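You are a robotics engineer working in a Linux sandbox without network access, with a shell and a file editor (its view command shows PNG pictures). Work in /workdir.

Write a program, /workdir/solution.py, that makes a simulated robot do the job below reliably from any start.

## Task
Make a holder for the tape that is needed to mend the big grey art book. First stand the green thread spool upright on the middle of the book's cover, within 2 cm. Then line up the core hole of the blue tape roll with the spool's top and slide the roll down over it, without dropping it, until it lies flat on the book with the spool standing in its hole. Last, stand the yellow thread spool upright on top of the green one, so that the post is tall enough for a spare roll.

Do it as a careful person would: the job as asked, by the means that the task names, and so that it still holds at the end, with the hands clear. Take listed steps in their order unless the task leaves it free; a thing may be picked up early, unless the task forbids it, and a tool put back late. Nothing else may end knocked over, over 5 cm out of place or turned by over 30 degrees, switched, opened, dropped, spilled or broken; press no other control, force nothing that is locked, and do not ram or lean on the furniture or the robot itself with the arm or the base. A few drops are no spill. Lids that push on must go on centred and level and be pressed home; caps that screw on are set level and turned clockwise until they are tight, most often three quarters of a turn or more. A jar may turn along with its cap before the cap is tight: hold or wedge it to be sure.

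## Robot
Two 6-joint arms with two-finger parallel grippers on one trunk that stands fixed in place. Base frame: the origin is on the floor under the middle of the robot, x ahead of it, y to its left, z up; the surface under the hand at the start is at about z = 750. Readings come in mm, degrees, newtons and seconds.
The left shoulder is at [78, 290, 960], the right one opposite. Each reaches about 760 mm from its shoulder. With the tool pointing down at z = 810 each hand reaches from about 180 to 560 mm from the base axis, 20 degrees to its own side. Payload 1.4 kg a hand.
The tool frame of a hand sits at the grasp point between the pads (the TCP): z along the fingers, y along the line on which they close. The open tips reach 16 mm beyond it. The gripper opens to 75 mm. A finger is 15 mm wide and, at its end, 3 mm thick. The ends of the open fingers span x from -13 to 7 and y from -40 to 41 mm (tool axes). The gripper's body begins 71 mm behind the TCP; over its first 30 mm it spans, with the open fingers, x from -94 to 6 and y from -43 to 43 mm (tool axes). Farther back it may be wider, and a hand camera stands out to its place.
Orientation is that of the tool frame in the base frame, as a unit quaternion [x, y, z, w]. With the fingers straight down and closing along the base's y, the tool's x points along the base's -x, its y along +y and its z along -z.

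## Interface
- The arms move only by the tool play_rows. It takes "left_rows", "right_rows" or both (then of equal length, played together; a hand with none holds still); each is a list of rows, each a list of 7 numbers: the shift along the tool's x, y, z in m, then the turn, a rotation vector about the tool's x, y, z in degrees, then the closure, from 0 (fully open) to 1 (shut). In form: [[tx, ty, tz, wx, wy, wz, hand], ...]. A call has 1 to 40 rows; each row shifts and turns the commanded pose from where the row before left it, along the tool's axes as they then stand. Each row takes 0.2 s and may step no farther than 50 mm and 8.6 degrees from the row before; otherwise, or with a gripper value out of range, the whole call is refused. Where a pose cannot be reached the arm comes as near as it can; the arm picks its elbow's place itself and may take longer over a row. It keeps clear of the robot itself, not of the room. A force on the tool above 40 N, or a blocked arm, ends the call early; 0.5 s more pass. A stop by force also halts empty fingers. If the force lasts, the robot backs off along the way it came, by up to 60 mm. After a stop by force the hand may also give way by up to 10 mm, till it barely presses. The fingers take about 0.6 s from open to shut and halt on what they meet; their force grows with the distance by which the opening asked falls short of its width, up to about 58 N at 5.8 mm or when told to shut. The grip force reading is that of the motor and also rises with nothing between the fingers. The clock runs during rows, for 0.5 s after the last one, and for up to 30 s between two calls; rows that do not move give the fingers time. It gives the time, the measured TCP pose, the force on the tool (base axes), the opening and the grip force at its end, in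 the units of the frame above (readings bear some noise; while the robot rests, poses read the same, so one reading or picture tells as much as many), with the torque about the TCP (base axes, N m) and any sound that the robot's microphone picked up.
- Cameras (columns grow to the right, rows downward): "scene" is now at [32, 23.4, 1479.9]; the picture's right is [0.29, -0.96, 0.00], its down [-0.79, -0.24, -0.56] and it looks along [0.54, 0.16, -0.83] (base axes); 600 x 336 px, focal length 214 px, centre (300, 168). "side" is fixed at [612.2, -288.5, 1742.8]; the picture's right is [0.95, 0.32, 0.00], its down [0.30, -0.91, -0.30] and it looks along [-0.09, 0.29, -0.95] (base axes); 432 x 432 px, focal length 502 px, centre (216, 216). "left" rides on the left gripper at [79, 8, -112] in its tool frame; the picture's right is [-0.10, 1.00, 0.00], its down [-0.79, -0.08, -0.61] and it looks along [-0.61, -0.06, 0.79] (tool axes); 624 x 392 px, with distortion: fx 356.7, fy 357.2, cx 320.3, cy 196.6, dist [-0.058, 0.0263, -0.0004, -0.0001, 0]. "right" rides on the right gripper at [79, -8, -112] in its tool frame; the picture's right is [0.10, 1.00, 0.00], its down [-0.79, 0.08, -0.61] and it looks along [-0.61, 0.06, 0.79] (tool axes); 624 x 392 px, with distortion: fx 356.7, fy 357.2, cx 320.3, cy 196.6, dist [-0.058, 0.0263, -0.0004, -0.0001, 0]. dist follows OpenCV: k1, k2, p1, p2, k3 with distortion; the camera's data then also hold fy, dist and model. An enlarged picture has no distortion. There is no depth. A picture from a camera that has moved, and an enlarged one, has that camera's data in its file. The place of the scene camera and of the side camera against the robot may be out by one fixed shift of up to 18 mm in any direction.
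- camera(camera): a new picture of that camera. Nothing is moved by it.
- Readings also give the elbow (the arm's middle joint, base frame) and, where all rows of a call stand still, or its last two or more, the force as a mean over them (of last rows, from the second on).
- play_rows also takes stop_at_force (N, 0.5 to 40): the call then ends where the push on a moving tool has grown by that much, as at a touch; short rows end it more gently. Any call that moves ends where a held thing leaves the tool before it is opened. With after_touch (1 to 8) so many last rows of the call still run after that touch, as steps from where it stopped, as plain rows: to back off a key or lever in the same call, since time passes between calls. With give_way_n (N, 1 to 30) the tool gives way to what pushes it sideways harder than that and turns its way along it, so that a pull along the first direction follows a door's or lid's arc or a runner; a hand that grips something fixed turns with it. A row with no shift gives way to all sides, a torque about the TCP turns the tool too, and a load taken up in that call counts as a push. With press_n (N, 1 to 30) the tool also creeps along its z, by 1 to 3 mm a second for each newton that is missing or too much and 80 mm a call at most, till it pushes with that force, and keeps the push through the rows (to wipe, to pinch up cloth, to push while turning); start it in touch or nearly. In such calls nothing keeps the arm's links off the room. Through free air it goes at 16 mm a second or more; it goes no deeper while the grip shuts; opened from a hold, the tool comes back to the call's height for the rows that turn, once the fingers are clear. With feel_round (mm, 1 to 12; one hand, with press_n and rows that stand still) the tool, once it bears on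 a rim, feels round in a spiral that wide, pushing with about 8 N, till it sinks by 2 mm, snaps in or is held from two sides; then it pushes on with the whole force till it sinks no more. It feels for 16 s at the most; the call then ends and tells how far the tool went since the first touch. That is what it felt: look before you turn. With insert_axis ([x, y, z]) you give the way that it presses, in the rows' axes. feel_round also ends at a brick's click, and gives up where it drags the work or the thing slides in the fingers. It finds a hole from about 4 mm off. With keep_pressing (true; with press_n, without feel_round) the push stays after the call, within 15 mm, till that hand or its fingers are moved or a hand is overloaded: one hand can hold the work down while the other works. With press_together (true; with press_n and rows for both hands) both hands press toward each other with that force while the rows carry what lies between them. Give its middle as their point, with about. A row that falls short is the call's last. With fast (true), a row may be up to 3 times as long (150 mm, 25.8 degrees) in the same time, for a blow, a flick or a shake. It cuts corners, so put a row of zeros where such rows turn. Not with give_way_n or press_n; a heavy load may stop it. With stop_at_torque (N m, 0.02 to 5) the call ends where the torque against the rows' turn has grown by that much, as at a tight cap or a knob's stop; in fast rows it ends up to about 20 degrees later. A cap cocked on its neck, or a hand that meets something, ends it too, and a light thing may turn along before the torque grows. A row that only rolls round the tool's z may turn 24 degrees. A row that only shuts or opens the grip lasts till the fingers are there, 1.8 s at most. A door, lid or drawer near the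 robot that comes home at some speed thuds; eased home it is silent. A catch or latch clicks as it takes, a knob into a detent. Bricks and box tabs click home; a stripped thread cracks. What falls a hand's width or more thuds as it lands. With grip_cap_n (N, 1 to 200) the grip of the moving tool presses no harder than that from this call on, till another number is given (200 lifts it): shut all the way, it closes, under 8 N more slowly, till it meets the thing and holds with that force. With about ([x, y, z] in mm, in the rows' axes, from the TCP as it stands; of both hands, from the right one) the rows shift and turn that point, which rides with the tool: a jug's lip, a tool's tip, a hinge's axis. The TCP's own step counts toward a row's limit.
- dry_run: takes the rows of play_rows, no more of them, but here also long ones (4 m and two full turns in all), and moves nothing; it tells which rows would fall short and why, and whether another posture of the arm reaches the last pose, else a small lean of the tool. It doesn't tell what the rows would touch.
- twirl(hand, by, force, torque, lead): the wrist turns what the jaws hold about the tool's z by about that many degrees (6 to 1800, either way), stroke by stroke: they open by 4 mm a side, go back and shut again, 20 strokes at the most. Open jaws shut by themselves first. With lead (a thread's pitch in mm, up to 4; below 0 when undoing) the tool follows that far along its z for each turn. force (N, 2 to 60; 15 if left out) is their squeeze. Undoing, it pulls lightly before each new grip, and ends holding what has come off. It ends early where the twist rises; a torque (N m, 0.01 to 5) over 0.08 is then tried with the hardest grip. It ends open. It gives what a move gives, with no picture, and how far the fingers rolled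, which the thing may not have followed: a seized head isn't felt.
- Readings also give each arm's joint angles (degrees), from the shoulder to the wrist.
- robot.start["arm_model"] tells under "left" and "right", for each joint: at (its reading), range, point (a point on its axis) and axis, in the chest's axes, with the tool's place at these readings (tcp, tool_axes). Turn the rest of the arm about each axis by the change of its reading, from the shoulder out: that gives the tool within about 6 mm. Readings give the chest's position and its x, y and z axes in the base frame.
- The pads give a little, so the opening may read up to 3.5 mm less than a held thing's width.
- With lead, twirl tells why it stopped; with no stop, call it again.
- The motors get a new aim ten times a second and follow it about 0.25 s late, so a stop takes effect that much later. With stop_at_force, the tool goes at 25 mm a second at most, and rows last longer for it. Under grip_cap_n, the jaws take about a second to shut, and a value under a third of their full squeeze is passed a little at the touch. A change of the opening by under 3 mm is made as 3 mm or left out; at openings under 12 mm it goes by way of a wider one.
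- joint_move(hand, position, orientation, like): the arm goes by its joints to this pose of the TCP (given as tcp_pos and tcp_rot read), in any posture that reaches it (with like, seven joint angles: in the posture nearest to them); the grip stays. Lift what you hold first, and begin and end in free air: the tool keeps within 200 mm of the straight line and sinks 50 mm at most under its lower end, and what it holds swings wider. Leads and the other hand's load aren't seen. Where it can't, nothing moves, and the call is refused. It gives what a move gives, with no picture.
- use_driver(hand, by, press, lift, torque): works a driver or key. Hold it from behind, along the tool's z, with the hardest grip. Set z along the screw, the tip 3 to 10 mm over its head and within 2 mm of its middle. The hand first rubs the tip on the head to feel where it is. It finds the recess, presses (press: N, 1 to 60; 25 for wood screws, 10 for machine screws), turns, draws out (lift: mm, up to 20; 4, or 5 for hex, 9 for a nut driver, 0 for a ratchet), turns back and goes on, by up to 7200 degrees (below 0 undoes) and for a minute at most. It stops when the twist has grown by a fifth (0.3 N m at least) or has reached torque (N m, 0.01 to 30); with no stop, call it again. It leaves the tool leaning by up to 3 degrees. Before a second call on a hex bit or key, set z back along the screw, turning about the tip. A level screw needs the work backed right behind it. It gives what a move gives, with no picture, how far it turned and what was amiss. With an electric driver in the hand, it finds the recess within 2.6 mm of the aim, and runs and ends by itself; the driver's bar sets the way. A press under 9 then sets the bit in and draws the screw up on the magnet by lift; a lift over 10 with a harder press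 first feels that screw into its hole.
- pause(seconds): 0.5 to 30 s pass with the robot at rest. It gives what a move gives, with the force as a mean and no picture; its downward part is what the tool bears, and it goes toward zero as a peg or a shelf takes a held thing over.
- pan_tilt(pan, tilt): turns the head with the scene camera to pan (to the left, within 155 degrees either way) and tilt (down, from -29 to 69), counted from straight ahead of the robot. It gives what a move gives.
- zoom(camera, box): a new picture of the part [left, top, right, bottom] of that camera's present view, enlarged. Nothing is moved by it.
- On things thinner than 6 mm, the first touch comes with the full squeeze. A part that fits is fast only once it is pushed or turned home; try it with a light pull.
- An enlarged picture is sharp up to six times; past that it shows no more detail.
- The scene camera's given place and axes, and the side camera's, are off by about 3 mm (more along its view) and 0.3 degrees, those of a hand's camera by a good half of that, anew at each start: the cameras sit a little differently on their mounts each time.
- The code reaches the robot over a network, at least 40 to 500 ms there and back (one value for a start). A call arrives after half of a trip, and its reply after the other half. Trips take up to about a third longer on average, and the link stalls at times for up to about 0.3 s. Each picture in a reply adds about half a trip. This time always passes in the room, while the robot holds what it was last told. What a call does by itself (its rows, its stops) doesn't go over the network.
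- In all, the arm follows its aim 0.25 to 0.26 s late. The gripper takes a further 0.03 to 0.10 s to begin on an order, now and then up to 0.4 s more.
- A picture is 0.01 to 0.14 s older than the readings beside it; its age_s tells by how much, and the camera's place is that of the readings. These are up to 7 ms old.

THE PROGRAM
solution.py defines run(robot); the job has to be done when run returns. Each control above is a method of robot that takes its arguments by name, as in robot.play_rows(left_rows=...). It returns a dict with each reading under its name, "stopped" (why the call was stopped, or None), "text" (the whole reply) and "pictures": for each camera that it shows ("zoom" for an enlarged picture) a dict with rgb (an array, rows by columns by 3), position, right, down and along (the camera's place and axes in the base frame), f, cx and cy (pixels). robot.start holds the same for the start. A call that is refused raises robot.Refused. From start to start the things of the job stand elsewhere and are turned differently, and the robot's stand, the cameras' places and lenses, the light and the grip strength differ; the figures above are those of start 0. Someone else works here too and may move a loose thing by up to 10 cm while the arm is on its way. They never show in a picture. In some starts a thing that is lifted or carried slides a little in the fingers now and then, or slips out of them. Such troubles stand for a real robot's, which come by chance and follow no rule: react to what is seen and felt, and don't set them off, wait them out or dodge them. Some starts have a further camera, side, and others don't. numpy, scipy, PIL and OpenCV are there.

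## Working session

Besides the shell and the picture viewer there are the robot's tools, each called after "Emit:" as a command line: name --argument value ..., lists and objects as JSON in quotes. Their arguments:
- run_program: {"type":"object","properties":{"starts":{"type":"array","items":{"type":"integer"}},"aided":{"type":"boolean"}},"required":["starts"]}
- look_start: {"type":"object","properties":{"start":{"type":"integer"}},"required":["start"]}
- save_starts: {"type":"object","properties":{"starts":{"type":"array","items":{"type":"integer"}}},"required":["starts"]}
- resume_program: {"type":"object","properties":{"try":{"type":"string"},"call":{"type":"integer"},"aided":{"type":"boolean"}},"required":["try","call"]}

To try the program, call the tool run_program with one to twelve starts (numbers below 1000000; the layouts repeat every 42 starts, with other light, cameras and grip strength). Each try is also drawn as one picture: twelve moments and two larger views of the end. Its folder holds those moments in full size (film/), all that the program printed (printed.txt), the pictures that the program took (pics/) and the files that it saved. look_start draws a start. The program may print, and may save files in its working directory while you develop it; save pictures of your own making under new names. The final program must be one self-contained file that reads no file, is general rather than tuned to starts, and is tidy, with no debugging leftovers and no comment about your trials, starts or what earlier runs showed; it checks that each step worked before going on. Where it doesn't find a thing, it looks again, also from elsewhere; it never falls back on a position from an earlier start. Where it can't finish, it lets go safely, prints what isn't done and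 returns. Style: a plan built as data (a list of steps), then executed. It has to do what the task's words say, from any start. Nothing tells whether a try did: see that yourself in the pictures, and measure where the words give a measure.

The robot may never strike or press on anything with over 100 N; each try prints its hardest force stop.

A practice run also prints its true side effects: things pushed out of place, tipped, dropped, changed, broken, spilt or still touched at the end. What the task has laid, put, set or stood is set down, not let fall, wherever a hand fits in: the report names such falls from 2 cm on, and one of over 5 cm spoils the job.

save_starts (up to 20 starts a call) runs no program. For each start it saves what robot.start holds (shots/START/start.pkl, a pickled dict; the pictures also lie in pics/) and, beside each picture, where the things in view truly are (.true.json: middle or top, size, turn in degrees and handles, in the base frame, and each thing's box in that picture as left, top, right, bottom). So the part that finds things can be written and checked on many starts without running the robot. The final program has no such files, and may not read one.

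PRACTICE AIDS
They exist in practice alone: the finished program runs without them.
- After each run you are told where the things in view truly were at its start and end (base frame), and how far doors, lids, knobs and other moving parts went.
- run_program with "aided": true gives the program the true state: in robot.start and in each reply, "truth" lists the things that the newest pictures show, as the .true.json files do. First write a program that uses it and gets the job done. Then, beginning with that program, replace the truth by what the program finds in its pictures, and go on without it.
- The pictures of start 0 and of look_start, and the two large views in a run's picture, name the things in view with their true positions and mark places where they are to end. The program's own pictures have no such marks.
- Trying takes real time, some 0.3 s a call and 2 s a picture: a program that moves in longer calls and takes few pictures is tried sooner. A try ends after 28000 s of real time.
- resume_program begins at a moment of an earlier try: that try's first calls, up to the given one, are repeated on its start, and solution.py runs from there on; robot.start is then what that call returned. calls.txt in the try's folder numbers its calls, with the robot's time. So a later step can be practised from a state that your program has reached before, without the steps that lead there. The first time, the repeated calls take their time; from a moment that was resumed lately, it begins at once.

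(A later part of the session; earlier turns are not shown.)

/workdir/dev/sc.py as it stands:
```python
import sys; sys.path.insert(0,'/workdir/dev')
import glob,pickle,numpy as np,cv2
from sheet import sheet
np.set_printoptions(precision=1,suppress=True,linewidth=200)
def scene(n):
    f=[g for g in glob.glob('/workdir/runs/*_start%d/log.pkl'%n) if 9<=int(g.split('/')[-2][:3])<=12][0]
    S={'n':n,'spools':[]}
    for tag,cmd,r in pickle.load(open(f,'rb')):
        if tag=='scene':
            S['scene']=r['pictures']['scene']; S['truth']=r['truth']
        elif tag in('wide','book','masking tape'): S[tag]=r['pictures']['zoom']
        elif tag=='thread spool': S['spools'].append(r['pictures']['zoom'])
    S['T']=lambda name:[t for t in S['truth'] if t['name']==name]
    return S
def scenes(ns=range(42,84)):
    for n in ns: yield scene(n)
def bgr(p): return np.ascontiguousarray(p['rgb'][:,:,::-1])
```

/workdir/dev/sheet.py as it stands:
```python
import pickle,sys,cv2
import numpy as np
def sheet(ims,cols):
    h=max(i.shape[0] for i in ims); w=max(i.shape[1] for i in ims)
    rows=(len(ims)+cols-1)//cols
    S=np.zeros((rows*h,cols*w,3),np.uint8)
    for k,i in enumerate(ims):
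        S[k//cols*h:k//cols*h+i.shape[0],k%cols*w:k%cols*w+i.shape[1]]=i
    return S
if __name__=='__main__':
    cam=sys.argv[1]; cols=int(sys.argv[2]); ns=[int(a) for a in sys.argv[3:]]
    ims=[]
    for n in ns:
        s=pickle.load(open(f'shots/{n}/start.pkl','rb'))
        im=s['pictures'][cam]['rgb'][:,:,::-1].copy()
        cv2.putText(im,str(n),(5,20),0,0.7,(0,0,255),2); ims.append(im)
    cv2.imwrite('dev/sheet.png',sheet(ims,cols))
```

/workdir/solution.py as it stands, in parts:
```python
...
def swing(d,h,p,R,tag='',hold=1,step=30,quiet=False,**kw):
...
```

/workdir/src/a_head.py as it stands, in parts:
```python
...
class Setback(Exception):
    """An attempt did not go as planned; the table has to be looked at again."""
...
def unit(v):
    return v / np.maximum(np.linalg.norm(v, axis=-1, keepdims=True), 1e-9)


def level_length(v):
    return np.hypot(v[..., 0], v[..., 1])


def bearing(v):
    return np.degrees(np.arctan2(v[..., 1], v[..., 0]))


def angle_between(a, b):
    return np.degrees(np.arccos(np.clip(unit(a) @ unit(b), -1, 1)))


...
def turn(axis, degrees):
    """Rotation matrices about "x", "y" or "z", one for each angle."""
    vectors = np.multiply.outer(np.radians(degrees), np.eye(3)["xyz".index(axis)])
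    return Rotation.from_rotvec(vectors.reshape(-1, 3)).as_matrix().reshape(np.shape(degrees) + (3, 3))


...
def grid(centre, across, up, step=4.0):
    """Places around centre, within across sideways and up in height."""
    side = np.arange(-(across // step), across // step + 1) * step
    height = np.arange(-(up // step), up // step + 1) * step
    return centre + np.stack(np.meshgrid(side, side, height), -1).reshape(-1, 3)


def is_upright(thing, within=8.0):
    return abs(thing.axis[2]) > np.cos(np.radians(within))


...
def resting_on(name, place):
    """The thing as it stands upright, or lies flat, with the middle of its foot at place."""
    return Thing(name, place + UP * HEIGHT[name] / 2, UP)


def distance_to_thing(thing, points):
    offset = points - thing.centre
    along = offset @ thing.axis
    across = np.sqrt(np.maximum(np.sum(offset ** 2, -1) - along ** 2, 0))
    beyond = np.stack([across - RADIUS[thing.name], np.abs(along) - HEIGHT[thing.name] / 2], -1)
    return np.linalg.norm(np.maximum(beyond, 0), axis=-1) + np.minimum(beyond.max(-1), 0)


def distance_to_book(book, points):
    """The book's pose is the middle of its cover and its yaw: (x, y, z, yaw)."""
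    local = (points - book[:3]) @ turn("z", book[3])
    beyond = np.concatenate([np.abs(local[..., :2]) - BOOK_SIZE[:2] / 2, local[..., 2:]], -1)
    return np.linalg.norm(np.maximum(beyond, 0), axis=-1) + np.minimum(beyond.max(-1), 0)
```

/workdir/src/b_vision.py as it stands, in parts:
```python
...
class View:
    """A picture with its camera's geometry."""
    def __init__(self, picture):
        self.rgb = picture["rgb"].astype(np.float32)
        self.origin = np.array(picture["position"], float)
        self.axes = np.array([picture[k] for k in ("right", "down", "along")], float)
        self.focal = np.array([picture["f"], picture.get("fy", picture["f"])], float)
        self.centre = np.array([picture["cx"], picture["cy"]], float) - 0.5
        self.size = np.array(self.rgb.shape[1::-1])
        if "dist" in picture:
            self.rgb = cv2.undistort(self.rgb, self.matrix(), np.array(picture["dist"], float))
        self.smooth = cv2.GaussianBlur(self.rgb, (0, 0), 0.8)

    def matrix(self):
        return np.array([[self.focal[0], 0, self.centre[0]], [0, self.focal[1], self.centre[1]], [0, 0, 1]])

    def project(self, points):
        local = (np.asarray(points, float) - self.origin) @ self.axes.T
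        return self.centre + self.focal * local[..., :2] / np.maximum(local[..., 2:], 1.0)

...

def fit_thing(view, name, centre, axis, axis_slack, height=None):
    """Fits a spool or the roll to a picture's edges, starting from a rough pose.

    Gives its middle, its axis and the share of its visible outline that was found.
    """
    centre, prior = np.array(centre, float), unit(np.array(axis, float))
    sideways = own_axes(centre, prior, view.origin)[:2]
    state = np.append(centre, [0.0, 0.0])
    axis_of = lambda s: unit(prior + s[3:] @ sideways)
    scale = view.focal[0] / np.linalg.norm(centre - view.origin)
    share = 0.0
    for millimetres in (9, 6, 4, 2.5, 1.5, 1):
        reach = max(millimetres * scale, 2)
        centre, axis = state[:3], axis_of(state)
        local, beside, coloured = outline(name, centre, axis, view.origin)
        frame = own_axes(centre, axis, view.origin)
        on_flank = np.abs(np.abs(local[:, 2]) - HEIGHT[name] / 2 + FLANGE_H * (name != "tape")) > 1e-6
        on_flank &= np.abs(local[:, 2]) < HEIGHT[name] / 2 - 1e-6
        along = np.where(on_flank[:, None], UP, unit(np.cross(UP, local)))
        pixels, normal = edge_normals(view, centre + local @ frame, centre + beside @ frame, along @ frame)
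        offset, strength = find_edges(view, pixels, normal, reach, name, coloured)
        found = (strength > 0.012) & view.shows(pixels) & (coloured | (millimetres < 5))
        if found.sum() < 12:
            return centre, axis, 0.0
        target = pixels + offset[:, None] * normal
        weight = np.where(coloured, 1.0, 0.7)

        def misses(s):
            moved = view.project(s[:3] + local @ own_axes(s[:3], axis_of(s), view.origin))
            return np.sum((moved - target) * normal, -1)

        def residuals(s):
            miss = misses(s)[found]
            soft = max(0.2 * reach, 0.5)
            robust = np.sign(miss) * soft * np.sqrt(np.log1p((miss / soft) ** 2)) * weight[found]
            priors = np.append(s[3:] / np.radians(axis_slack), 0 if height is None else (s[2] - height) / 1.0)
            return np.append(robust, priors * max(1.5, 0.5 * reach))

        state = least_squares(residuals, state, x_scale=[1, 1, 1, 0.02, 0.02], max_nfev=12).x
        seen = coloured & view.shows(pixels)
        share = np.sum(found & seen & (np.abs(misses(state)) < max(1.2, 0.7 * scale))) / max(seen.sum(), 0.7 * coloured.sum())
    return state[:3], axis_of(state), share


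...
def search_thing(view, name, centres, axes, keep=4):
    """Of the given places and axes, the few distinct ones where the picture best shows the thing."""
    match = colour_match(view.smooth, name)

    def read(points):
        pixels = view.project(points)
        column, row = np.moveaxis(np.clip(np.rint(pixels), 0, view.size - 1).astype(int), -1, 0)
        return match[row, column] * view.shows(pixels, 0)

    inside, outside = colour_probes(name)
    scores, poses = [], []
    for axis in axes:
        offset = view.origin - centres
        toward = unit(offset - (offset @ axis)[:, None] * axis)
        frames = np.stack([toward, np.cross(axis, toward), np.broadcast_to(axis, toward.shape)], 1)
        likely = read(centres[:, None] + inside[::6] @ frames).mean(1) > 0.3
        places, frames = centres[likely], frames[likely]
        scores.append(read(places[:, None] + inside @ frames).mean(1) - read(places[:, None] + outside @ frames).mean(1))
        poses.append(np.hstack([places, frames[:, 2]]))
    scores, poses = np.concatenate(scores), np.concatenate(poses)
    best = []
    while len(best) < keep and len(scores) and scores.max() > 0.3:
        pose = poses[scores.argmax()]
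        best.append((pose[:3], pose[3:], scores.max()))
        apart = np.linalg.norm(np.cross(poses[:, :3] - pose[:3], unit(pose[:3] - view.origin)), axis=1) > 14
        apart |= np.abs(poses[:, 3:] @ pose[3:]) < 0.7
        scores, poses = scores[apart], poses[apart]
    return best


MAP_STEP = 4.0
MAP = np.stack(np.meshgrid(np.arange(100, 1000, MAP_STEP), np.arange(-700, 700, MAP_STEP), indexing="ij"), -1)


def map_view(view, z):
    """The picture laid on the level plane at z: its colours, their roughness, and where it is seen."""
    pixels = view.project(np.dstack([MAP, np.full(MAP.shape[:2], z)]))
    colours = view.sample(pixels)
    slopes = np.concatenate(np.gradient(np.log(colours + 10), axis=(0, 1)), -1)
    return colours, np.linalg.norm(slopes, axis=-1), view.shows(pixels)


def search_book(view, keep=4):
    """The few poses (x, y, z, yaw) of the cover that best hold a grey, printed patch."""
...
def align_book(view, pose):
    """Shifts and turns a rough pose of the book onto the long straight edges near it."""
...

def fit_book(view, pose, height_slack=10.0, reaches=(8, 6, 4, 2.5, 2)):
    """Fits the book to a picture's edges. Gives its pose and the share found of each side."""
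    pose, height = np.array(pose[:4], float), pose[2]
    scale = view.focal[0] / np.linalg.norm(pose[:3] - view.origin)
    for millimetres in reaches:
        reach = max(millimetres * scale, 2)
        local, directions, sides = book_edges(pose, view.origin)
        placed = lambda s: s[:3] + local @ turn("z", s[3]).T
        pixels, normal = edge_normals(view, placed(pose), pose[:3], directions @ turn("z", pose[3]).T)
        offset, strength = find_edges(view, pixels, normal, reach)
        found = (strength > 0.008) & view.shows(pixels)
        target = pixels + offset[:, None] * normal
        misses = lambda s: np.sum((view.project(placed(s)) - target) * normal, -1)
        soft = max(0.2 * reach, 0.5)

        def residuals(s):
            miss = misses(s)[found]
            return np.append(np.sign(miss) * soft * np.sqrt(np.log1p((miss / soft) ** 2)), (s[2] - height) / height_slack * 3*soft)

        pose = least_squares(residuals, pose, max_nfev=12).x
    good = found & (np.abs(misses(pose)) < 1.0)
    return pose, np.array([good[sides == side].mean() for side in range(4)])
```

```bash
cd /workdir; cat > src/c_arm.py <<'EOF'
# ---------------------------------------------------------------- arms

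SHOULDER = {"left": np.array([60.0, 300.0, 960.0]), "right": np.array([60.0, -300.0, 960.0])}
FINGERS_DOWN = np.diag([-1.0, 1.0, -1.0])
FULL_OPENING = 75.0
FULL_STRETCH = 512.0


def posture(side, pose):
    """How far an arm is stretched in a pose, and the least room left in its wrist joints."""
    wrist = pose.position - 166.6 * pose.rotation[..., 2] - 44 * pose.rotation[..., 0] - SHOULDER[side]
    local = turn("z", -bearing(wrist)) @ pose.rotation
    pitch = np.arctan2(local[..., 0, 2], -local[..., 2, 2])
    sway = np.degrees(np.arcsin(np.clip(local[..., 1, 2], -1, 1)))
    out = level_length(wrist) - 20 - 73.8 * np.sin(pitch)
    rise = wrist[..., 2] + 73.8 * np.cos(pitch)
    stretch, upper, lower = np.hypot(out, rise), 264.0, 252.2
    elbow = np.arccos(np.clip((stretch ** 2 - upper ** 2 - lower ** 2) / (2 * upper * lower), -1, 1))
    lift = np.arctan2(out, rise) - np.arctan2(lower * np.sin(elbow), upper + lower * np.cos(elbow))
    bend = 166.2 - np.degrees(pitch + lift + elbow)
    unrolled = turn("y", -np.degrees(pitch)) @ turn("x", sway) @ FINGERS_DOWN
    roll = bearing((unrolled.swapaxes(-1, -2) @ local)[..., 0])
    room = np.min([88 - np.abs(bend), 88 - np.abs(sway), 118 - np.abs(roll), (out - 60) / 3], 0)
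    return stretch, room


def shifted(pose, back=0.0, up=0.0):
    """The pose drawn back along the fingers and raised."""
    return Pose(pose.position - back * pose.rotation[:, 2] + up * UP, pose.rotation)


def in_tool(pose, thing):
    return Thing(thing.name, (thing.centre - pose.position) @ pose.rotation, thing.axis @ pose.rotation)


def in_room(pose, hold):
    return Thing(hold.name, pose.position + pose.rotation @ hold.centre, pose.rotation @ hold.axis)


def aligned(pose, hold, thing):
    """The pose, turned as little as may be, in which the hold coincides with the thing."""
    axis = pose.rotation @ hold.axis
    rotation = swing(axis, thing.axis * np.sign(axis @ thing.axis)) @ pose.rotation
    return Pose(thing.centre - rotation @ hold.centre, rotation)


class Arm:
    """One arm with its gripper and its hand camera.

    The hand leans a few degrees from its reading. That lean is measured on things that stand
    level, and all poses that go in and out of this class are corrected for it.
    """

    def __init__(self, robot, side):
        self.robot, self.side = robot, side
        self.lean = np.eye(3)
        self.bias = np.zeros(3)
        self.closure = 0.0
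        self.hold = None
        self.astray = False
        self.read(robot.start)
        self.aim = self.reading

    def read(self, reply):
        rotation = Rotation.from_quat(reply[self.side + "_tcp_rot"]).as_matrix()
        self.reading = Pose(np.array(reply[self.side + "_tcp_pos"], float), rotation)
        self.width = reply[self.side + "_grip_width"]

    def heading(self, position):
        return turn("z", bearing(position - SHOULDER[self.side]))

    def levelling(self, position):
        """The rotation from the read to the true hand, for the hand at this position."""
        heading = self.heading(position)
        return heading @ self.lean @ heading.swapaxes(-1, -2)

    def as_true(self, pose):
        return Pose(pose.position, self.levelling(pose.position) @ pose.rotation)

    def as_read(self, pose):
        return Pose(pose.position, self.levelling(pose.position).swapaxes(-1, -2) @ pose.rotation)

    @property
    def pose(self):
        return self.as_true(self.reading)

    def line(self, start, end, step):
        """Poses on the straight way from start to end, the hand turning along with the arm."""
        first, last = (self.heading(pose.position).T @ pose.rotation for pose in (start, end))
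        twist = Rotation.from_matrix(first.T @ last).as_rotvec(degrees=True)
        way = end.position - start.position
        fine = np.linspace(0, 1, 201)
        headings = np.unwrap(bearing(start.position + fine[:, None] * way - SHOULDER[self.side]), period=360)
        turned = np.append(0, np.cumsum(np.abs(np.diff(headings)))) + fine * np.linalg.norm(twist)
        rows = np.append(0, np.cumsum(np.maximum(np.diff(turned) / 7, np.linalg.norm(way) / 200 / step) + 1e-6))
        shares = np.interp(np.linspace(0, rows[-1], int(rows[-1]) + 2)[1:], rows, fine)
        positions = start.position + shares[:, None] * way
        twists = Rotation.from_rotvec(shares[:, None] * twist, degrees=True).as_matrix()
        return Pose(positions, self.heading(positions) @ first @ twists)

    def play(self, aims, **options):
        """Plays one row for each aim. Gives why the arm was stopped, or None."""
        for first in range(0, len(aims), 40):
            rows = []
            for aim in aims[first:first + 40]:
                shift = (aim.position - self.aim.position) @ self.aim.rotation / 1000
                twist = Rotation.from_matrix(self.aim.rotation.T @ aim.rotation).as_rotvec(degrees=True)
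                rows.append([*shift.tolist(), *twist.tolist(), self.closure])
                self.aim = aim
            reply = self.robot.play_rows(**{self.side + "_rows": rows}, **options)
            self.read(reply)
            if reply["stopped"] or any("out of reach" in key for key in reply):
                self.aim, self.astray = self.reading, True
            if reply["stopped"]:
                return reply["stopped"]
        return None

    def move(self, *poses, step=40.0):
        """Moves through the poses in straight lines."""
        aims, start = [], self.aim
        for end in map(self.as_read, poses):
            aims += [Pose(*aim) for aim in zip(*self.line(start, end, step))]
            start = end
        stopped = self.play(aims)
        if stopped:
            raise Setback(f"the {self.side} arm was stopped: {stopped}")

    def approach(self, pose, step=15.0):
        """Moves a short way on and down, allowing for how far the soft arm trails its aim."""
        trail = self.aim.position - self.reading.position
        position = pose.position + np.clip(trail, [-8, -8, -8], [8, 8, 0])
        if pose.position[2] < self.reading.position[2] + 6:
            position[2] = min(position[2], self.aim.position[2])
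        self.move(Pose(position, pose.rotation), step=step)

    def grip(self, opening):
        self.closure = float(np.clip(1 - opening / FULL_OPENING, 0, 1))
        self.play([self.aim] * 2)

    def view(self):
        """A picture from the hand camera, with its place corrected for the lean."""
        view = View(self.robot.camera(camera=self.side)["pictures"][self.side])
        view.rotate(self.levelling(self.reading.position), self.reading.position)
        return view

    def learn_lean(self, view, thing):
        """Levels the hand's frame on a thing that stands upright; gives the thing in that frame."""
        fix, pivot = swing(thing.axis, UP), self.reading.position
        heading = self.heading(pivot)
        self.lean = heading.T @ fix @ heading @ self.lean
        view.rotate(fix, pivot)
        return Thing(thing.name, pivot + fix @ (thing.centre - pivot), UP)

    def rest_pose(self):
        outward = np.sign(SHOULDER[self.side][1])
        return Pose(np.array([200, 520 * outward, 1000.0]), turn("z", 50 * outward) @ turn("y", -10) @ FINGERS_DOWN)

    def is_resting(self):
        return np.linalg.norm(self.aim.position - self.rest_pose().position) < 20

    def rest(self):
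        """Goes up and out to the side, clear of the table and of the head camera's view."""
        if self.is_resting():
            return
        now, rest = self.as_true(self.aim), self.rest_pose()
        self.move(shifted(now, up=max(930 - now.position[2], 0)), rest)
        if self.astray:
            self.aim, self.astray = self.as_read(rest), False
            orientation = Rotation.from_matrix(self.aim.rotation).as_quat()
            self.read(self.robot.joint_move(hand=self.side, position=rest.position.tolist(),
                                            orientation=orientation.tolist()))


EOF
python3 - <<'EOF'
s=open('/workdir/src/b_vision.py').read()
s=s.replace('''    def matrix(self):''','''    def rotate(self, rotation, pivot):
        self.origin = pivot + rotation @ (self.origin - pivot)
        self.axes = self.axes @ rotation.T

    def matrix(self):''')
s=s.replace('''def fit_thing(view, name, centre, axis, axis_slack, height=None):
    """Fits a spool or the roll to a picture's edges, starting from a rough pose.

    Gives its middle, its axis and the share of its visible outline that was found.
    """
    centre, prior = np.array(centre, float), unit(np.array(axis, float))
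''','''def fit_thing(view, guess, axis_slack, height_slack=np.inf):
    """Fits a spool or the roll to a picture's edges, starting from a rough pose.

    Gives the thing and the share of its visible outline that was found.
    """
    name, centre, prior = guess
''').replace("return centre, axis, 0.0","return guess, 0.0").replace("0 if height is None else (s[2] - height) / 1.0","(s[2] - guess.centre[2]) / height_slack").replace("return state[:3], axis_of(state), share","return Thing(name, state[:3], axis_of(state)), share")
s=s.replace("best.append((pose[:3], pose[3:], scores.max()))","best.append(Thing(name, pose[:3], pose[3:]))")
s=s.replace('''

MAP_STEP =''','''

def find_thing(view, name, centres, axes, axis_slack, height_slack=np.inf):
    """The best fit among the given places and axes and the share of its outline, or (None, 0)."""
    fits = [fit_thing(view, guess, axis_slack, height_slack) for guess in search_thing(view, name, centres, axes, 3)]
    return max(fits, key=lambda fit: fit[1], default=(None, 0.0))


MAP_STEP =''')
s=s.replace("height_slack=10.0, reaches=(8, 6, 4, 2.5, 2)):","height_slack=6.0):").replace("for millimetres in reaches:","for millimetres in (8, 6, 4, 2.5, 2):")
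open('/workdir/src/b_vision.py','w').write(s)
EOF
cat > src/d_survey.py <<'EOF'
# ---------------------------------------------------------------- the table, as the head sees it

LOOK_AT = [(540, 0), (480, 400), (480, -400), (300, 0), (780, 0)]
LYING_AXES = list(turn("z", np.arange(0, 180, 20))[..., 0])
LEANING_AXES = [rotation @ turn("y", tilt)[:, 2] for tilt in (18, 36) for rotation in turn("z", np.arange(0, 360, 45))]


class Table:
    """Where the book and the loose things are, and where the table is bare."""

    def __init__(self, robot):
        self.robot = robot
        self.book = None
        self.things = {}
        self.bare = np.zeros(MAP.shape[:2])
        self.camera = None
        self.facing = None

    def face(self, spot):
        if spot != self.facing:
            way = np.array([*spot, TABLE_Z]) - self.robot.start["pictures"]["scene"]["position"]
            tilt = np.degrees(np.arctan2(-way[2], level_length(way)))
            self.robot.pan_tilt(pan=float(bearing(way)), tilt=float(min(tilt, 66)))
            self.camera, self.facing = View(self.robot.camera(camera="scene")["pictures"]["scene"]), spot

    def zoom(self, point, radius):
        """An enlarged picture from the head that shows the given radius round a point."""
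        size = self.camera.size
        half = self.camera.focal[0] * radius / np.linalg.norm(point - self.camera.origin) * size / size[1]
        half = np.clip(half, size / 12, size / 2)
        middle = np.clip(self.camera.project(point), half, size - half)
        reply = self.robot.zoom(camera="scene", box=[*(middle - half).tolist(), *(middle + half).tolist()])
        return View(reply["pictures"]["zoom"])

    @property
    def floor(self):
        """The table's height as the head camera sees it."""
        return self.book[2] - BOOK_SIZE[2]

    def surface(self, places):
        """The places, set on the table or on the book."""
        top = places * LEVEL + self.book[2] * UP
        return top - np.multiply.outer(distance_to_book(self.book, top) > 0, BOOK_SIZE[2] * UP)

    def find_book(self, wide):
        guesses = search_book(wide)
        for radius in (230, 330):
            if guesses:
                view = self.zoom(guesses[0][:3], radius)
                fits = [(*fit_book(view, align_book(view, guess)), guess[4]) for guess in guesses]
                pose, sides, _ = max(fits, key=lambda fit: fit[1].mean() + 0.5 * fit[2])
                if sides.mean() > 0.68:
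                    return pose
        return None

    def book_is_in_place(self):
        """Whether two neighbouring sides of the book are still seen where they were."""
        pose, sides = fit_book(self.zoom(self.book[:3], 230), self.book, 0.5)
        sure = min(max(sides[0::2]), max(sides[1::2])) > 0.4
        return sure and level_length(pose[:3] - self.book[:3]) < 3

    def find(self, wide, name):
        """Looks for a thing: first as it should stand, then as it may have fallen."""
        places = self.surface(np.pad(MAP.reshape(-1, 2), ((0, 0), (0, 1))))
        standing = places + UP * HEIGHT[name] / 2
        if name == "yellow" and "green" in self.things:
            standing = np.vstack([standing, grid(self.things["green"].centre + UP * SPOOL_H, 16, 0)])
        fallen = (places + UP * 26, LEANING_AXES) if name == "tape" else (places + UP * SPOOL_R, LYING_AXES)
        best, best_share = None, 0.5
        for centres, axes, slack in ((standing, [UP], 1), (*fallen, 10)):
            for guess in search_thing(wide, name, centres, axes, 3):
                near = centres[np.linalg.norm(centres - guess.centre, axis=1) < 80]
                thing, share = find_thing(self.zoom(guess.centre, 70), name, near, axes, slack, slack)
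                if share > best_share:
                    best, best_share = thing, share
                if best_share > 0.75:
                    return best
        return best

    def survey(self):
        """Finds the book and the things anew, turning the head further while any is missing."""
        self.book, self.things = None, {}
        for spot in 2 * LOOK_AT:
            self.face(spot)
            wide = self.zoom(np.array([*spot, TABLE_Z]), 350)
            if spot == LOOK_AT[0]:
                ahead = wide
            if self.book is None:
                self.book = self.find_book(wide)
            for name in HEIGHT:
                if self.book is not None and name not in self.things:
                    thing = self.find(wide, name)
                    self.things.update({name: thing} if thing else {})
            if len(self.things) == len(HEIGHT):
                break
        if self.book is not None:
            self.map_bare(ahead)

    def map_bare(self, view):
        """Marks the smooth stretch of table that the book lies on, with the room round each place."""
        colours, rough, seen = map_view(view, self.floor)
        smooth = seen & (cv2.blur(rough, (2, 2)) < max(0.035, 2.5 * np.percentile(rough[seen], 25)))
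        places = np.dstack([MAP, np.full(seen.shape, self.floor)])
        sights = unit(view.origin - places)
        for thing in self.things.values():
            nearest = places + sights * np.sum((thing.centre - places) * sights, -1, keepdims=True)
            smooth |= seen & (distance_to_thing(thing, nearest) < 22)
        core = cv2.erode(smooth.astype(np.uint8), np.ones((3, 3)))
        _, labels = cv2.connectedComponents(core, connectivity=4)
        near = np.min([level_length(places - thing.centre) for thing in self.things.values()]
                      + [distance_to_book(self.book, places) + 40], 0) < 80
        counts = np.bincount(labels[near & (core > 0)], minlength=2)
        table = cv2.dilate((labels == max(counts.argmax(), 1)).astype(np.uint8), np.ones((3, 3)))
        self.bare = cv2.distanceTransform(table, cv2.DIST_L2, 5) * MAP_STEP

    def room_at(self, points):
        """The radius of bare table round each point."""
        cells = np.clip(np.rint((points[..., :2] - MAP[0, 0]) / MAP_STEP), 0, np.array(self.bare.shape) - 1).astype(int)
        return self.bare[cells[..., 0], cells[..., 1]]

    def clearance(self, points, ignore=None):
        """Distances from points to the book and to the loose things."""
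        others = [distance_to_thing(thing, points) for name, thing in self.things.items() if name != ignore]
        return np.min([distance_to_book(self.book, points)] + others, 0)


EOF
cat > src/e_plan.py <<'EOF'
# ---------------------------------------------------------------- choosing grips, poses and spots

Grip = namedtuple("Grip", "taking carrying opening cost")
Choice = namedtuple("Choice", "cost arm grip pose")
HEADINGS = turn("z", np.arange(0, 360, 10))
PASSING_COST = 5.0


def hand_points(opening):
    """Points on the fingers, and on the gripper's body and camera, in tool axes."""
    edge = [(7, 16), (7, 0), (7, -20), (7, -40), (7, -60), (-3, 16), (-16, -2), (-30, -20), (-55, -45), (-85, -55)]
    thickness = lambda z: np.interp(z, (-60, -20, 0, 16), (23, 11, 6, 3))
    fingers = [(x, side * (opening / 2 + back * thickness(z)), z) for x, z in edge for side in (-1, 1) for back in (0, 1)]
    body = [(x, y, z) for x in (6, -44, -94) for y in (-43, -15, 15, 43) for z in (-71, -101)]
    camera = [(x, y, z) for x, z in ((101, -123), (84, -136), (88, -105), (70, -119), (40, -115)) for y in (-19, 0, 19)]
    return np.array(fingers, float), np.array(body + camera, float)


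def rim_points(hold):
    """Points round both ends of a held thing, in tool axes."""
    rim = RADIUS[hold.name] * turn("z", np.arange(0, 360, 30))[..., 0]
    ends = np.vstack([rim + UP * HEIGHT[hold.name] / 2, rim - UP * HEIGHT[hold.name] / 2])
    return hold.centre + ends @ swing(UP, hold.axis).T


def placed(pose, points):
    return pose.position[..., None, :] + points @ pose.rotation.swapaxes(-1, -2)


def grips_for(thing):
    """The ways to hold a thing: a spool across its barrel, the roll by its wall."""
    def hold(pitch, offset, tilt=0.0):
        rotation = turn("x", tilt) @ turn("y", -pitch) @ FINGERS_DOWN
        return Thing(thing.name, np.array(offset, float) @ rotation, UP @ rotation)

    if thing.name == "tape":
        wall = (ROLL_R + HOLE_R) / 2
        return [Grip(hold(pitch, (-4, side * (wall + 1), -5), side * -tilt), hold(pitch, (-4, side * (wall + 1), -5)),
                     54.0, ((pitch - 38) / 14) ** 2 + tilt / 4)
                for pitch in (20, 30, 36, 41, 45, 48, 51) for side in (-1, 1) for tilt in (0, 10, 20, 30, 40)]
    if is_upright(thing, 30):
        holds = [(hold(pitch, (-4, 0, -3)), ((pitch - 38) / 16) ** 2) for pitch in (0, 10, 20, 30, 36, 41, 45, 49, 53, 57)]
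    else:
        holds = [(hold(pitch, (np.sign(pitch) * 3, 0, 0)), 0.0) for pitch in (-90, -65, -42, -38, 50, 54, 70, 90)]
    return [Grip(held, held, opening, cost + (FULL_OPENING - opening) / 15) for held, cost in holds for opening in (75.0, 56.0)]


def strain(table, arm, pose, hold, opening):
    """How awkward poses are for an arm, by stretch, wrist joints and nearness; infinite if unfit."""
    stretch, room = posture(arm.side, arm.as_read(Pose(pose.position + arm.bias, pose.rotation)))
    fit = (stretch < FULL_STRETCH) & (room > 2)
    cost = np.where(fit, (np.maximum(stretch - 440, 0) / 30) ** 2 + (np.maximum(25 - room, 0) / 12) ** 2, np.inf)
    pose = Pose(pose.position[fit], pose.rotation[fit])
    fingers, body = (placed(pose, points) for points in hand_points(opening))
    body_gap = np.minimum(table.clearance(body, hold.name), body[..., 2] - table.floor).min(-1)
    finger_gap = (distance_to_book(table.book, fingers) + 14 * (table.surface(fingers)[..., 2] > table.floor + 1)).min(-1)
    finger_gap = np.minimum(finger_gap, fingers[..., 2].min(-1) - table.floor + 30)
    for thing in table.things.values():
        if thing.name != hold.name:
            finger_gap = np.minimum(finger_gap, distance_to_thing(thing, fingers).min(-1) + 8)
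    gap = np.minimum(body_gap, finger_gap)
    over_clutter = (fingers[..., 2] < table.floor + 35) & (table.room_at(fingers) == 0)
    askew = 1 - np.abs(np.sum(pose.rotation[..., 1] * arm.heading(pose.position)[..., 1], -1))
    cost[fit] += np.where(gap > 6, (np.maximum(25 - gap, 0) / 9) ** 2, np.inf) + 10 * over_clutter.mean(-1) + 2 * askew
    return cost


def best_pose(table, arm, hold, thing, opening):
    """The least awkward pose in which the hold coincides with the thing, and its strain."""
    rotations = np.concatenate([swing(UP, thing.axis * sign) @ HEADINGS @ swing(hold.axis, UP) for sign in (1, -1)])
    poses = Pose(thing.centre - rotations @ hold.centre, rotations)
    costs = strain(table, arm, poses, hold, opening)
    return costs.min(), Pose(poses.position[costs.argmin()], rotations[costs.argmin()])


def best_transfer(table, arm, thing, goal):
    """The grip and the taking pose with which one arm best brings a thing to its goal."""
    best = Choice(np.inf, arm, None, None)
    for grip in sorted(grips_for(thing), key=lambda grip: grip.cost):
        if grip.cost < best.cost:
            cost, pose = best_pose(table, arm, grip.taking, thing, grip.opening)
            if grip.cost + cost < best.cost:
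                cost += grip.cost + 1.5 * best_pose(table, arm, grip.carrying, goal, release_opening(grip.carrying))[0]
                best = Choice(cost, arm, grip, pose) if cost < best.cost else best
    return best


def release_opening(hold):
    return ROLL_R - HOLE_R + 12 if hold.name == "tape" else 60.0


def free_spots(table, name, arms, count):
    """Bare places on the table for a thing, those first that the given arms reach most easily."""
    places = np.pad(MAP[::3, ::3].reshape(-1, 2), ((0, 0), (0, 1)), constant_values=table.floor)
    room = np.minimum(table.room_at(places), table.clearance(places + 10 * UP, name)) - RADIUS[name]
    cost = np.where(room > 15, (np.maximum(60 - room, 0) / 20) ** 2, np.inf)
    for arm in arms:
        cost += ((level_length(places - SHOULDER[arm.side]) - 450) / 90) ** 2
    spots = []
    while len(spots) < count and np.isfinite(cost.min()):
        spots.append((cost.min(), resting_on(name, places[cost.argmin()])))
        cost[level_length(places - places[cost.argmin()]) < 45] = np.inf
    return spots


def next_transfer(table, arms, thing, goal):
    """The next move that brings a thing toward its goal: a choice of arm and grip, and where to."""
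    best, where = min((best_transfer(table, arm, thing, goal) for arm in arms), key=lambda choice: choice.cost), goal
    total = best.cost
    if total > PASSING_COST:
        for spot_cost, spot in free_spots(table, thing.name, arms, 8):
            first, second = (min((best_transfer(table, arm, start, end) for arm in arms), key=lambda choice: choice.cost)
                             for start, end in ((thing, spot), (spot, goal)))
            cost = PASSING_COST + first.cost + second.cost + 0.2 * spot_cost
            if cost < total:
                total, best, where = cost, first, spot
    return best, where


EOF
cat > dev/build.sh <<'EOF'
#!/bin/sh
cd /workdir; cat src/[a-z]_*.py > dev/prog.py
if [ "$1" = final ]; then cp dev/prog.py solution.py; else cat dev/prog.py dev/debug.py $1 > solution.py; fi
EOF
chmod +x dev/build.sh; touch dev/debug.py; dev/build.sh
cat > dev/t4.py <<'EOF'
from sc import *
from prog import *
import time
def mk(S):
    class R: start={k:v for k,v in pickle.load(open('/workdir/shots/0/start.pkl','rb')).items()}
    tb=Table(R); v=View(S['wide']); vb=View(S['book']); C=search_book(v)
    F=[(*fit_book(vb,align_book(vb,c)),c[4]) for c in C]; tb.book=max(F,key=lambda f:f[1].mean()+.5*f[2])[0]
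    P=tb.surface(np.pad(MAP.reshape(-1,2),((0,0),(0,1))))
    for n in HEIGHT: tb.things[n]=find_thing(v,n,P+UP*HEIGHT[n]/2,[UP],1,1)[0]
    tb.map_bare(v); return tb,[Arm(R,s) for s in('left','right')],v
def desc(ch,where,goal):
    if not np.isfinite(ch.cost): return 'NONE'
    R=ch.pose.rotation; a=ch.arm; L=a.heading(ch.pose.position).T@R
    return '%s c%.1f p%.0f t%.0f y%.0f d%.0f%s'%(a.side[0].upper(),ch.cost,90-angle_between(ch.grip.carrying.axis,np.array([-1.,0,0])),np.degrees(np.arcsin(R[2,1])),bearing(L[:,1])-90,posture(a.side,ch.pose)[0],'' if where is goal else '>%d,%d'%tuple(where.centre[:2]))
if __name__=='__main__':
  ims=[]
  for S in scenes(map(int,sys.argv[1:]) if sys.argv[1:] else range(42,84)):
    tb,arms,v=mk(S); line='%d'%(S['n']-42); t0=time.time()
    col,_,_=map_view(v,tb.floor); im=col[...,::-1].astype(np.uint8).copy(); im[tb.bare>0,1]//=2
    for n in('green','tape','yellow'):
        goal=resting_on(n,tb.book[:3]+UP*54*(n=='yellow'))
        for k in range(3):
            ch,where=next_transfer(tb,arms,tb.things[n],goal); line+=(' | ' if k==0 else ', ')+desc(ch,where,goal); tb.things[n]=where
            if where is goal: break
            u=(where.centre[:2]-MAP[0,0])/4; cv2.circle(im,(int(u[1]),int(u[0])),int(RADIUS[n]/4),(255,255,255),1)
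    print(line,'%.0fs'%(time.time()-t0)); ims.append(np.ascontiguousarray(im[::-1,::-1][:-20,45:-45]))
  cv2.imwrite('sheet.png',sheet(ims,6))
EOF
cd dev; python3 t4.py
```

```text
0 | L c2.7 p53 t-0 y45 d372 | R c0.5 p45 t-0 y-12 d452>496,-232, L c8.7 p51 t0 y-15 d504 | L c1.1 p53 t-0 y2 d408 5s
1 | L c1.6 p53 t0 y2 d462 | NONE | R c0.1 p36 t0 y-17 d333>412,20, L c0.8 p49 t0 y-1 d282 2s
2 | L c0.7 p49 t0 y-2 d455 | R c7.1 p48 t0 y16 d511>400,-52, L c2.0 p45 t0 y2 d334 | R c0.6 p45 t-0 y34 d448>400,-40, L c0.5 p49 t0 y5 d313 3s
3 | L c3.2 p49 t-0 y62 d451 | NONE | L c1.1 p53 t-0 y-19 d430 3s
4 | L c1.5 p36 t0 y-25 d467 | R c10.3 p51 t-0 y-19 d510>568,-124, L c5.0 p48 t0 y16 d487 | L c0.3 p41 t-0 y15 d451 3s
5 | L c1.5 p53 t0 y8 d460 | R c6.8 p48 t0 y-32 d507>412,-64, L c2.0 p41 t0 y1 d364 | R c0.1 p36 t0 y-13 d406>400,-4, L c0.2 p45 t0 y2 d302 3s
6 | R c4.2 p53 t-0 y36 d397 | R c6.5 p48 t-0 y-2 d362 | L c1.3 p53 t-0 y16 d456 2s
7 | L c3.2 p53 t-0 y-5 d485 | NONE | R c0.0 p36 t0 y5 d422>388,68, L c0.2 p45 t0 y-5 d248 3s
8 | L c2.9 p45 t0 y-21 d469 | R c4.3 p48 t0 y-20 d460 | R c1.9 p53 t0 y-8 d263 0s
9 | R c4.6 p53 t-0 y-39 d307 | NONE | R c4.2 p53 t0 y-5 d231 3s
10 | L c0.0 p36 t0 y-1 d400 | R c3.5 p48 t0 y-10 d453 | L c0.5 p45 t-0 y18 d442 0s
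11 | L c1.1 p53 t0 y5 d447 | R c2.3 p48 t0 y-8 d472>556,-172, L c8.8 p51 t0 y10 d502 | L c5.1 p53 t0 y-9 d494 5s
12 | L c0.9 p49 t-0 y8 d440 | R c3.2 p48 t0 y-16 d486>424,20, L c2.4 p45 t0 y4 d305 | L c2.8 p53 t-0 y-1 d478 2s
13 | L c7.6 p53 t-0 y16 d462 | NONE | R c0.4 p45 t0 y-4 d439>448,-4, L c7.8 p57 t0 y-2 d300 5s
14 | L c1.7 p53 t-0 y2 d312 | R c3.5 p48 t0 y-24 d483>448,-76, L c3.7 p48 t0 y-1 d374 | R c0.1 p36 t0 y-14 d411>448,-76, L c2.2 p53 t0 y4 d359 4s
15 | L c3.7 p53 t0 y14 d483 | R c9.1 p51 t-0 y-12 d506>436,-88, L c2.0 p41 t0 y1 d398 | R c0.0 p36 t0 y7 d416>412,-64, L c0.1 p41 t0 y-4 d368 3s
16 | R c0.3 p45 t0 y-4 d175 | R c4.5 p48 t0 y-13 d480 | R c0.5 p49 t0 y0 d221 0s
17 | R c7.8 p53 t0 y-11 d477>460,-4, L c7.7 p53 t0 y-3 d321 | R c3.7 p48 t-0 y-3 d491>472,-16, L c10.3 p51 t0 y3 d344 | L c10.6 p57 t-0 y1 d477 8s
18 | R c0.9 p45 t0 y14 d221 | R c2.0 p45 t-0 y-5 d269 | L c1.0 p53 t-0 y10 d342 0s
19 | R c1.9 p45 t-0 y-8 d457>472,-64, L c1.4 p53 t0 y21 d379 | NONE | L c7.1 p53 t-0 y-1 d504 4s
20 | L c2.2 p45 t-0 y-40 d425 | NONE | L c1.1 p53 t-0 y3 d452 2s
21 | R c12.5 p57 t-0 y-4 d503>424,-16, L c0.0 p41 t0 y1 d343 | R c8.9 p51 t-0 y-15 d505>592,-100, L c5.4 p48 t0 y13 d492 | L c0.4 p45 t-0 y4 d440 5s
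22 | L c0.1 p36 t-0 y-14 d344 | NONE | L c0.4 p45 t-0 y15 d452 2s
23 | L c3.1 p53 t0 y33 d421 | NONE | R c0.1 p36 t0 y15 d378>436,32, L c3.5 p53 t0 y-4 d281 3s
24 | L c2.6 p53 t0 y5 d477 | R c0.4 p45 t0 y-2 d453>424,-124, L c2.0 p41 t0 y4 d421 | L c0.8 p45 t-0 y27 d450 3s
25 | R c4.1 p53 t-0 y-4 d492>460,-76, L c0.8 p49 t0 y3 d381 | NONE | R c0.0 p36 t-0 y1 d435>460,-76, L c1.0 p53 t0 y3 d368 4s
26 | L c7.6 p53 t0 y-2 d320 | NONE | L c9.2 p57 t0 y0 d457 4s
27 | L c0.3 p45 t0 y-9 d439 | NONE | L c1.4 p49 t-0 y-3 d460 2s
28 | L c1.6 p53 t0 y4 d462 | R c6.2 p48 t-0 y-15 d508>412,-100, L c2.6 p48 t0 y3 d363 | R c0.0 p36 t0 y2 d423>400,-16, L c1.0 p53 t0 y3 d283 3s
29 | L c0.3 p36 t-0 y33 d430 | L c9.3 p51 t-0 y18 d507 | L c0.9 p45 t-0 y24 d421 2s
30 | L c0.2 p45 t0 y-2 d434 | R c1.0 p45 t-0 y12 d460>412,-4, L c2.0 p45 t0 y5 d304 | R c0.0 p36 t0 y1 d314>412,-4, L c0.5 p49 t0 y1 d297 3s
31 | L c0.4 p45 t-0 y18 d452 | NONE | R c0.1 p41 t-0 y0 d447>412,-28, L c0.0 p36 t0 y3 d362 3s
32 | L c1.4 p45 t0 y-7 d460 | R c13.5 p51 t0 y-20 d506 | L c1.0 p49 t-0 y0 d456 2s
33 | L c0.2 p36 t0 y23 d403 | NONE | L c1.5 p53 t-0 y-4 d458 2s
34 | R c4.5 p53 t-0 y-2 d326 | NONE | R c5.6 p53 t0 y1 d389 2s
35 | R c6.0 p53 t-0 y-3 d214 | NONE | R c7.1 p57 t0 y-5 d303 4s
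36 | R c0.7 p36 t-0 y-15 d376 | NONE | R c0.3 p41 t0 y23 d447 1s
37 | R c1.0 p45 t0 y-34 d248 | R c6.7 p41 t-0 y1 d261 | R c1.0 p45 t-0 y-52 d213 3s
38 | L c0.3 p41 t0 y32 d444 | NONE | L c3.9 p53 t-0 y2 d489 1s
39 | L c4.6 p53 t-0 y-3 d472 | NONE | R c9.8 p57 t-0 y-18 d299 3s
40 | L c0.9 p41 t0 y32 d311 | L c4.5 p48 t-0 y13 d483 | L c0.5 p45 t-0 y32 d439 0s
41 | L c3.3 p53 t-0 y23 d465 | R c0.4 p41 t-0 y-18 d442>412,-52, L c2.8 p48 t0 y-1 d331 | L c5.2 p53 t-0 y4 d490 3s
```

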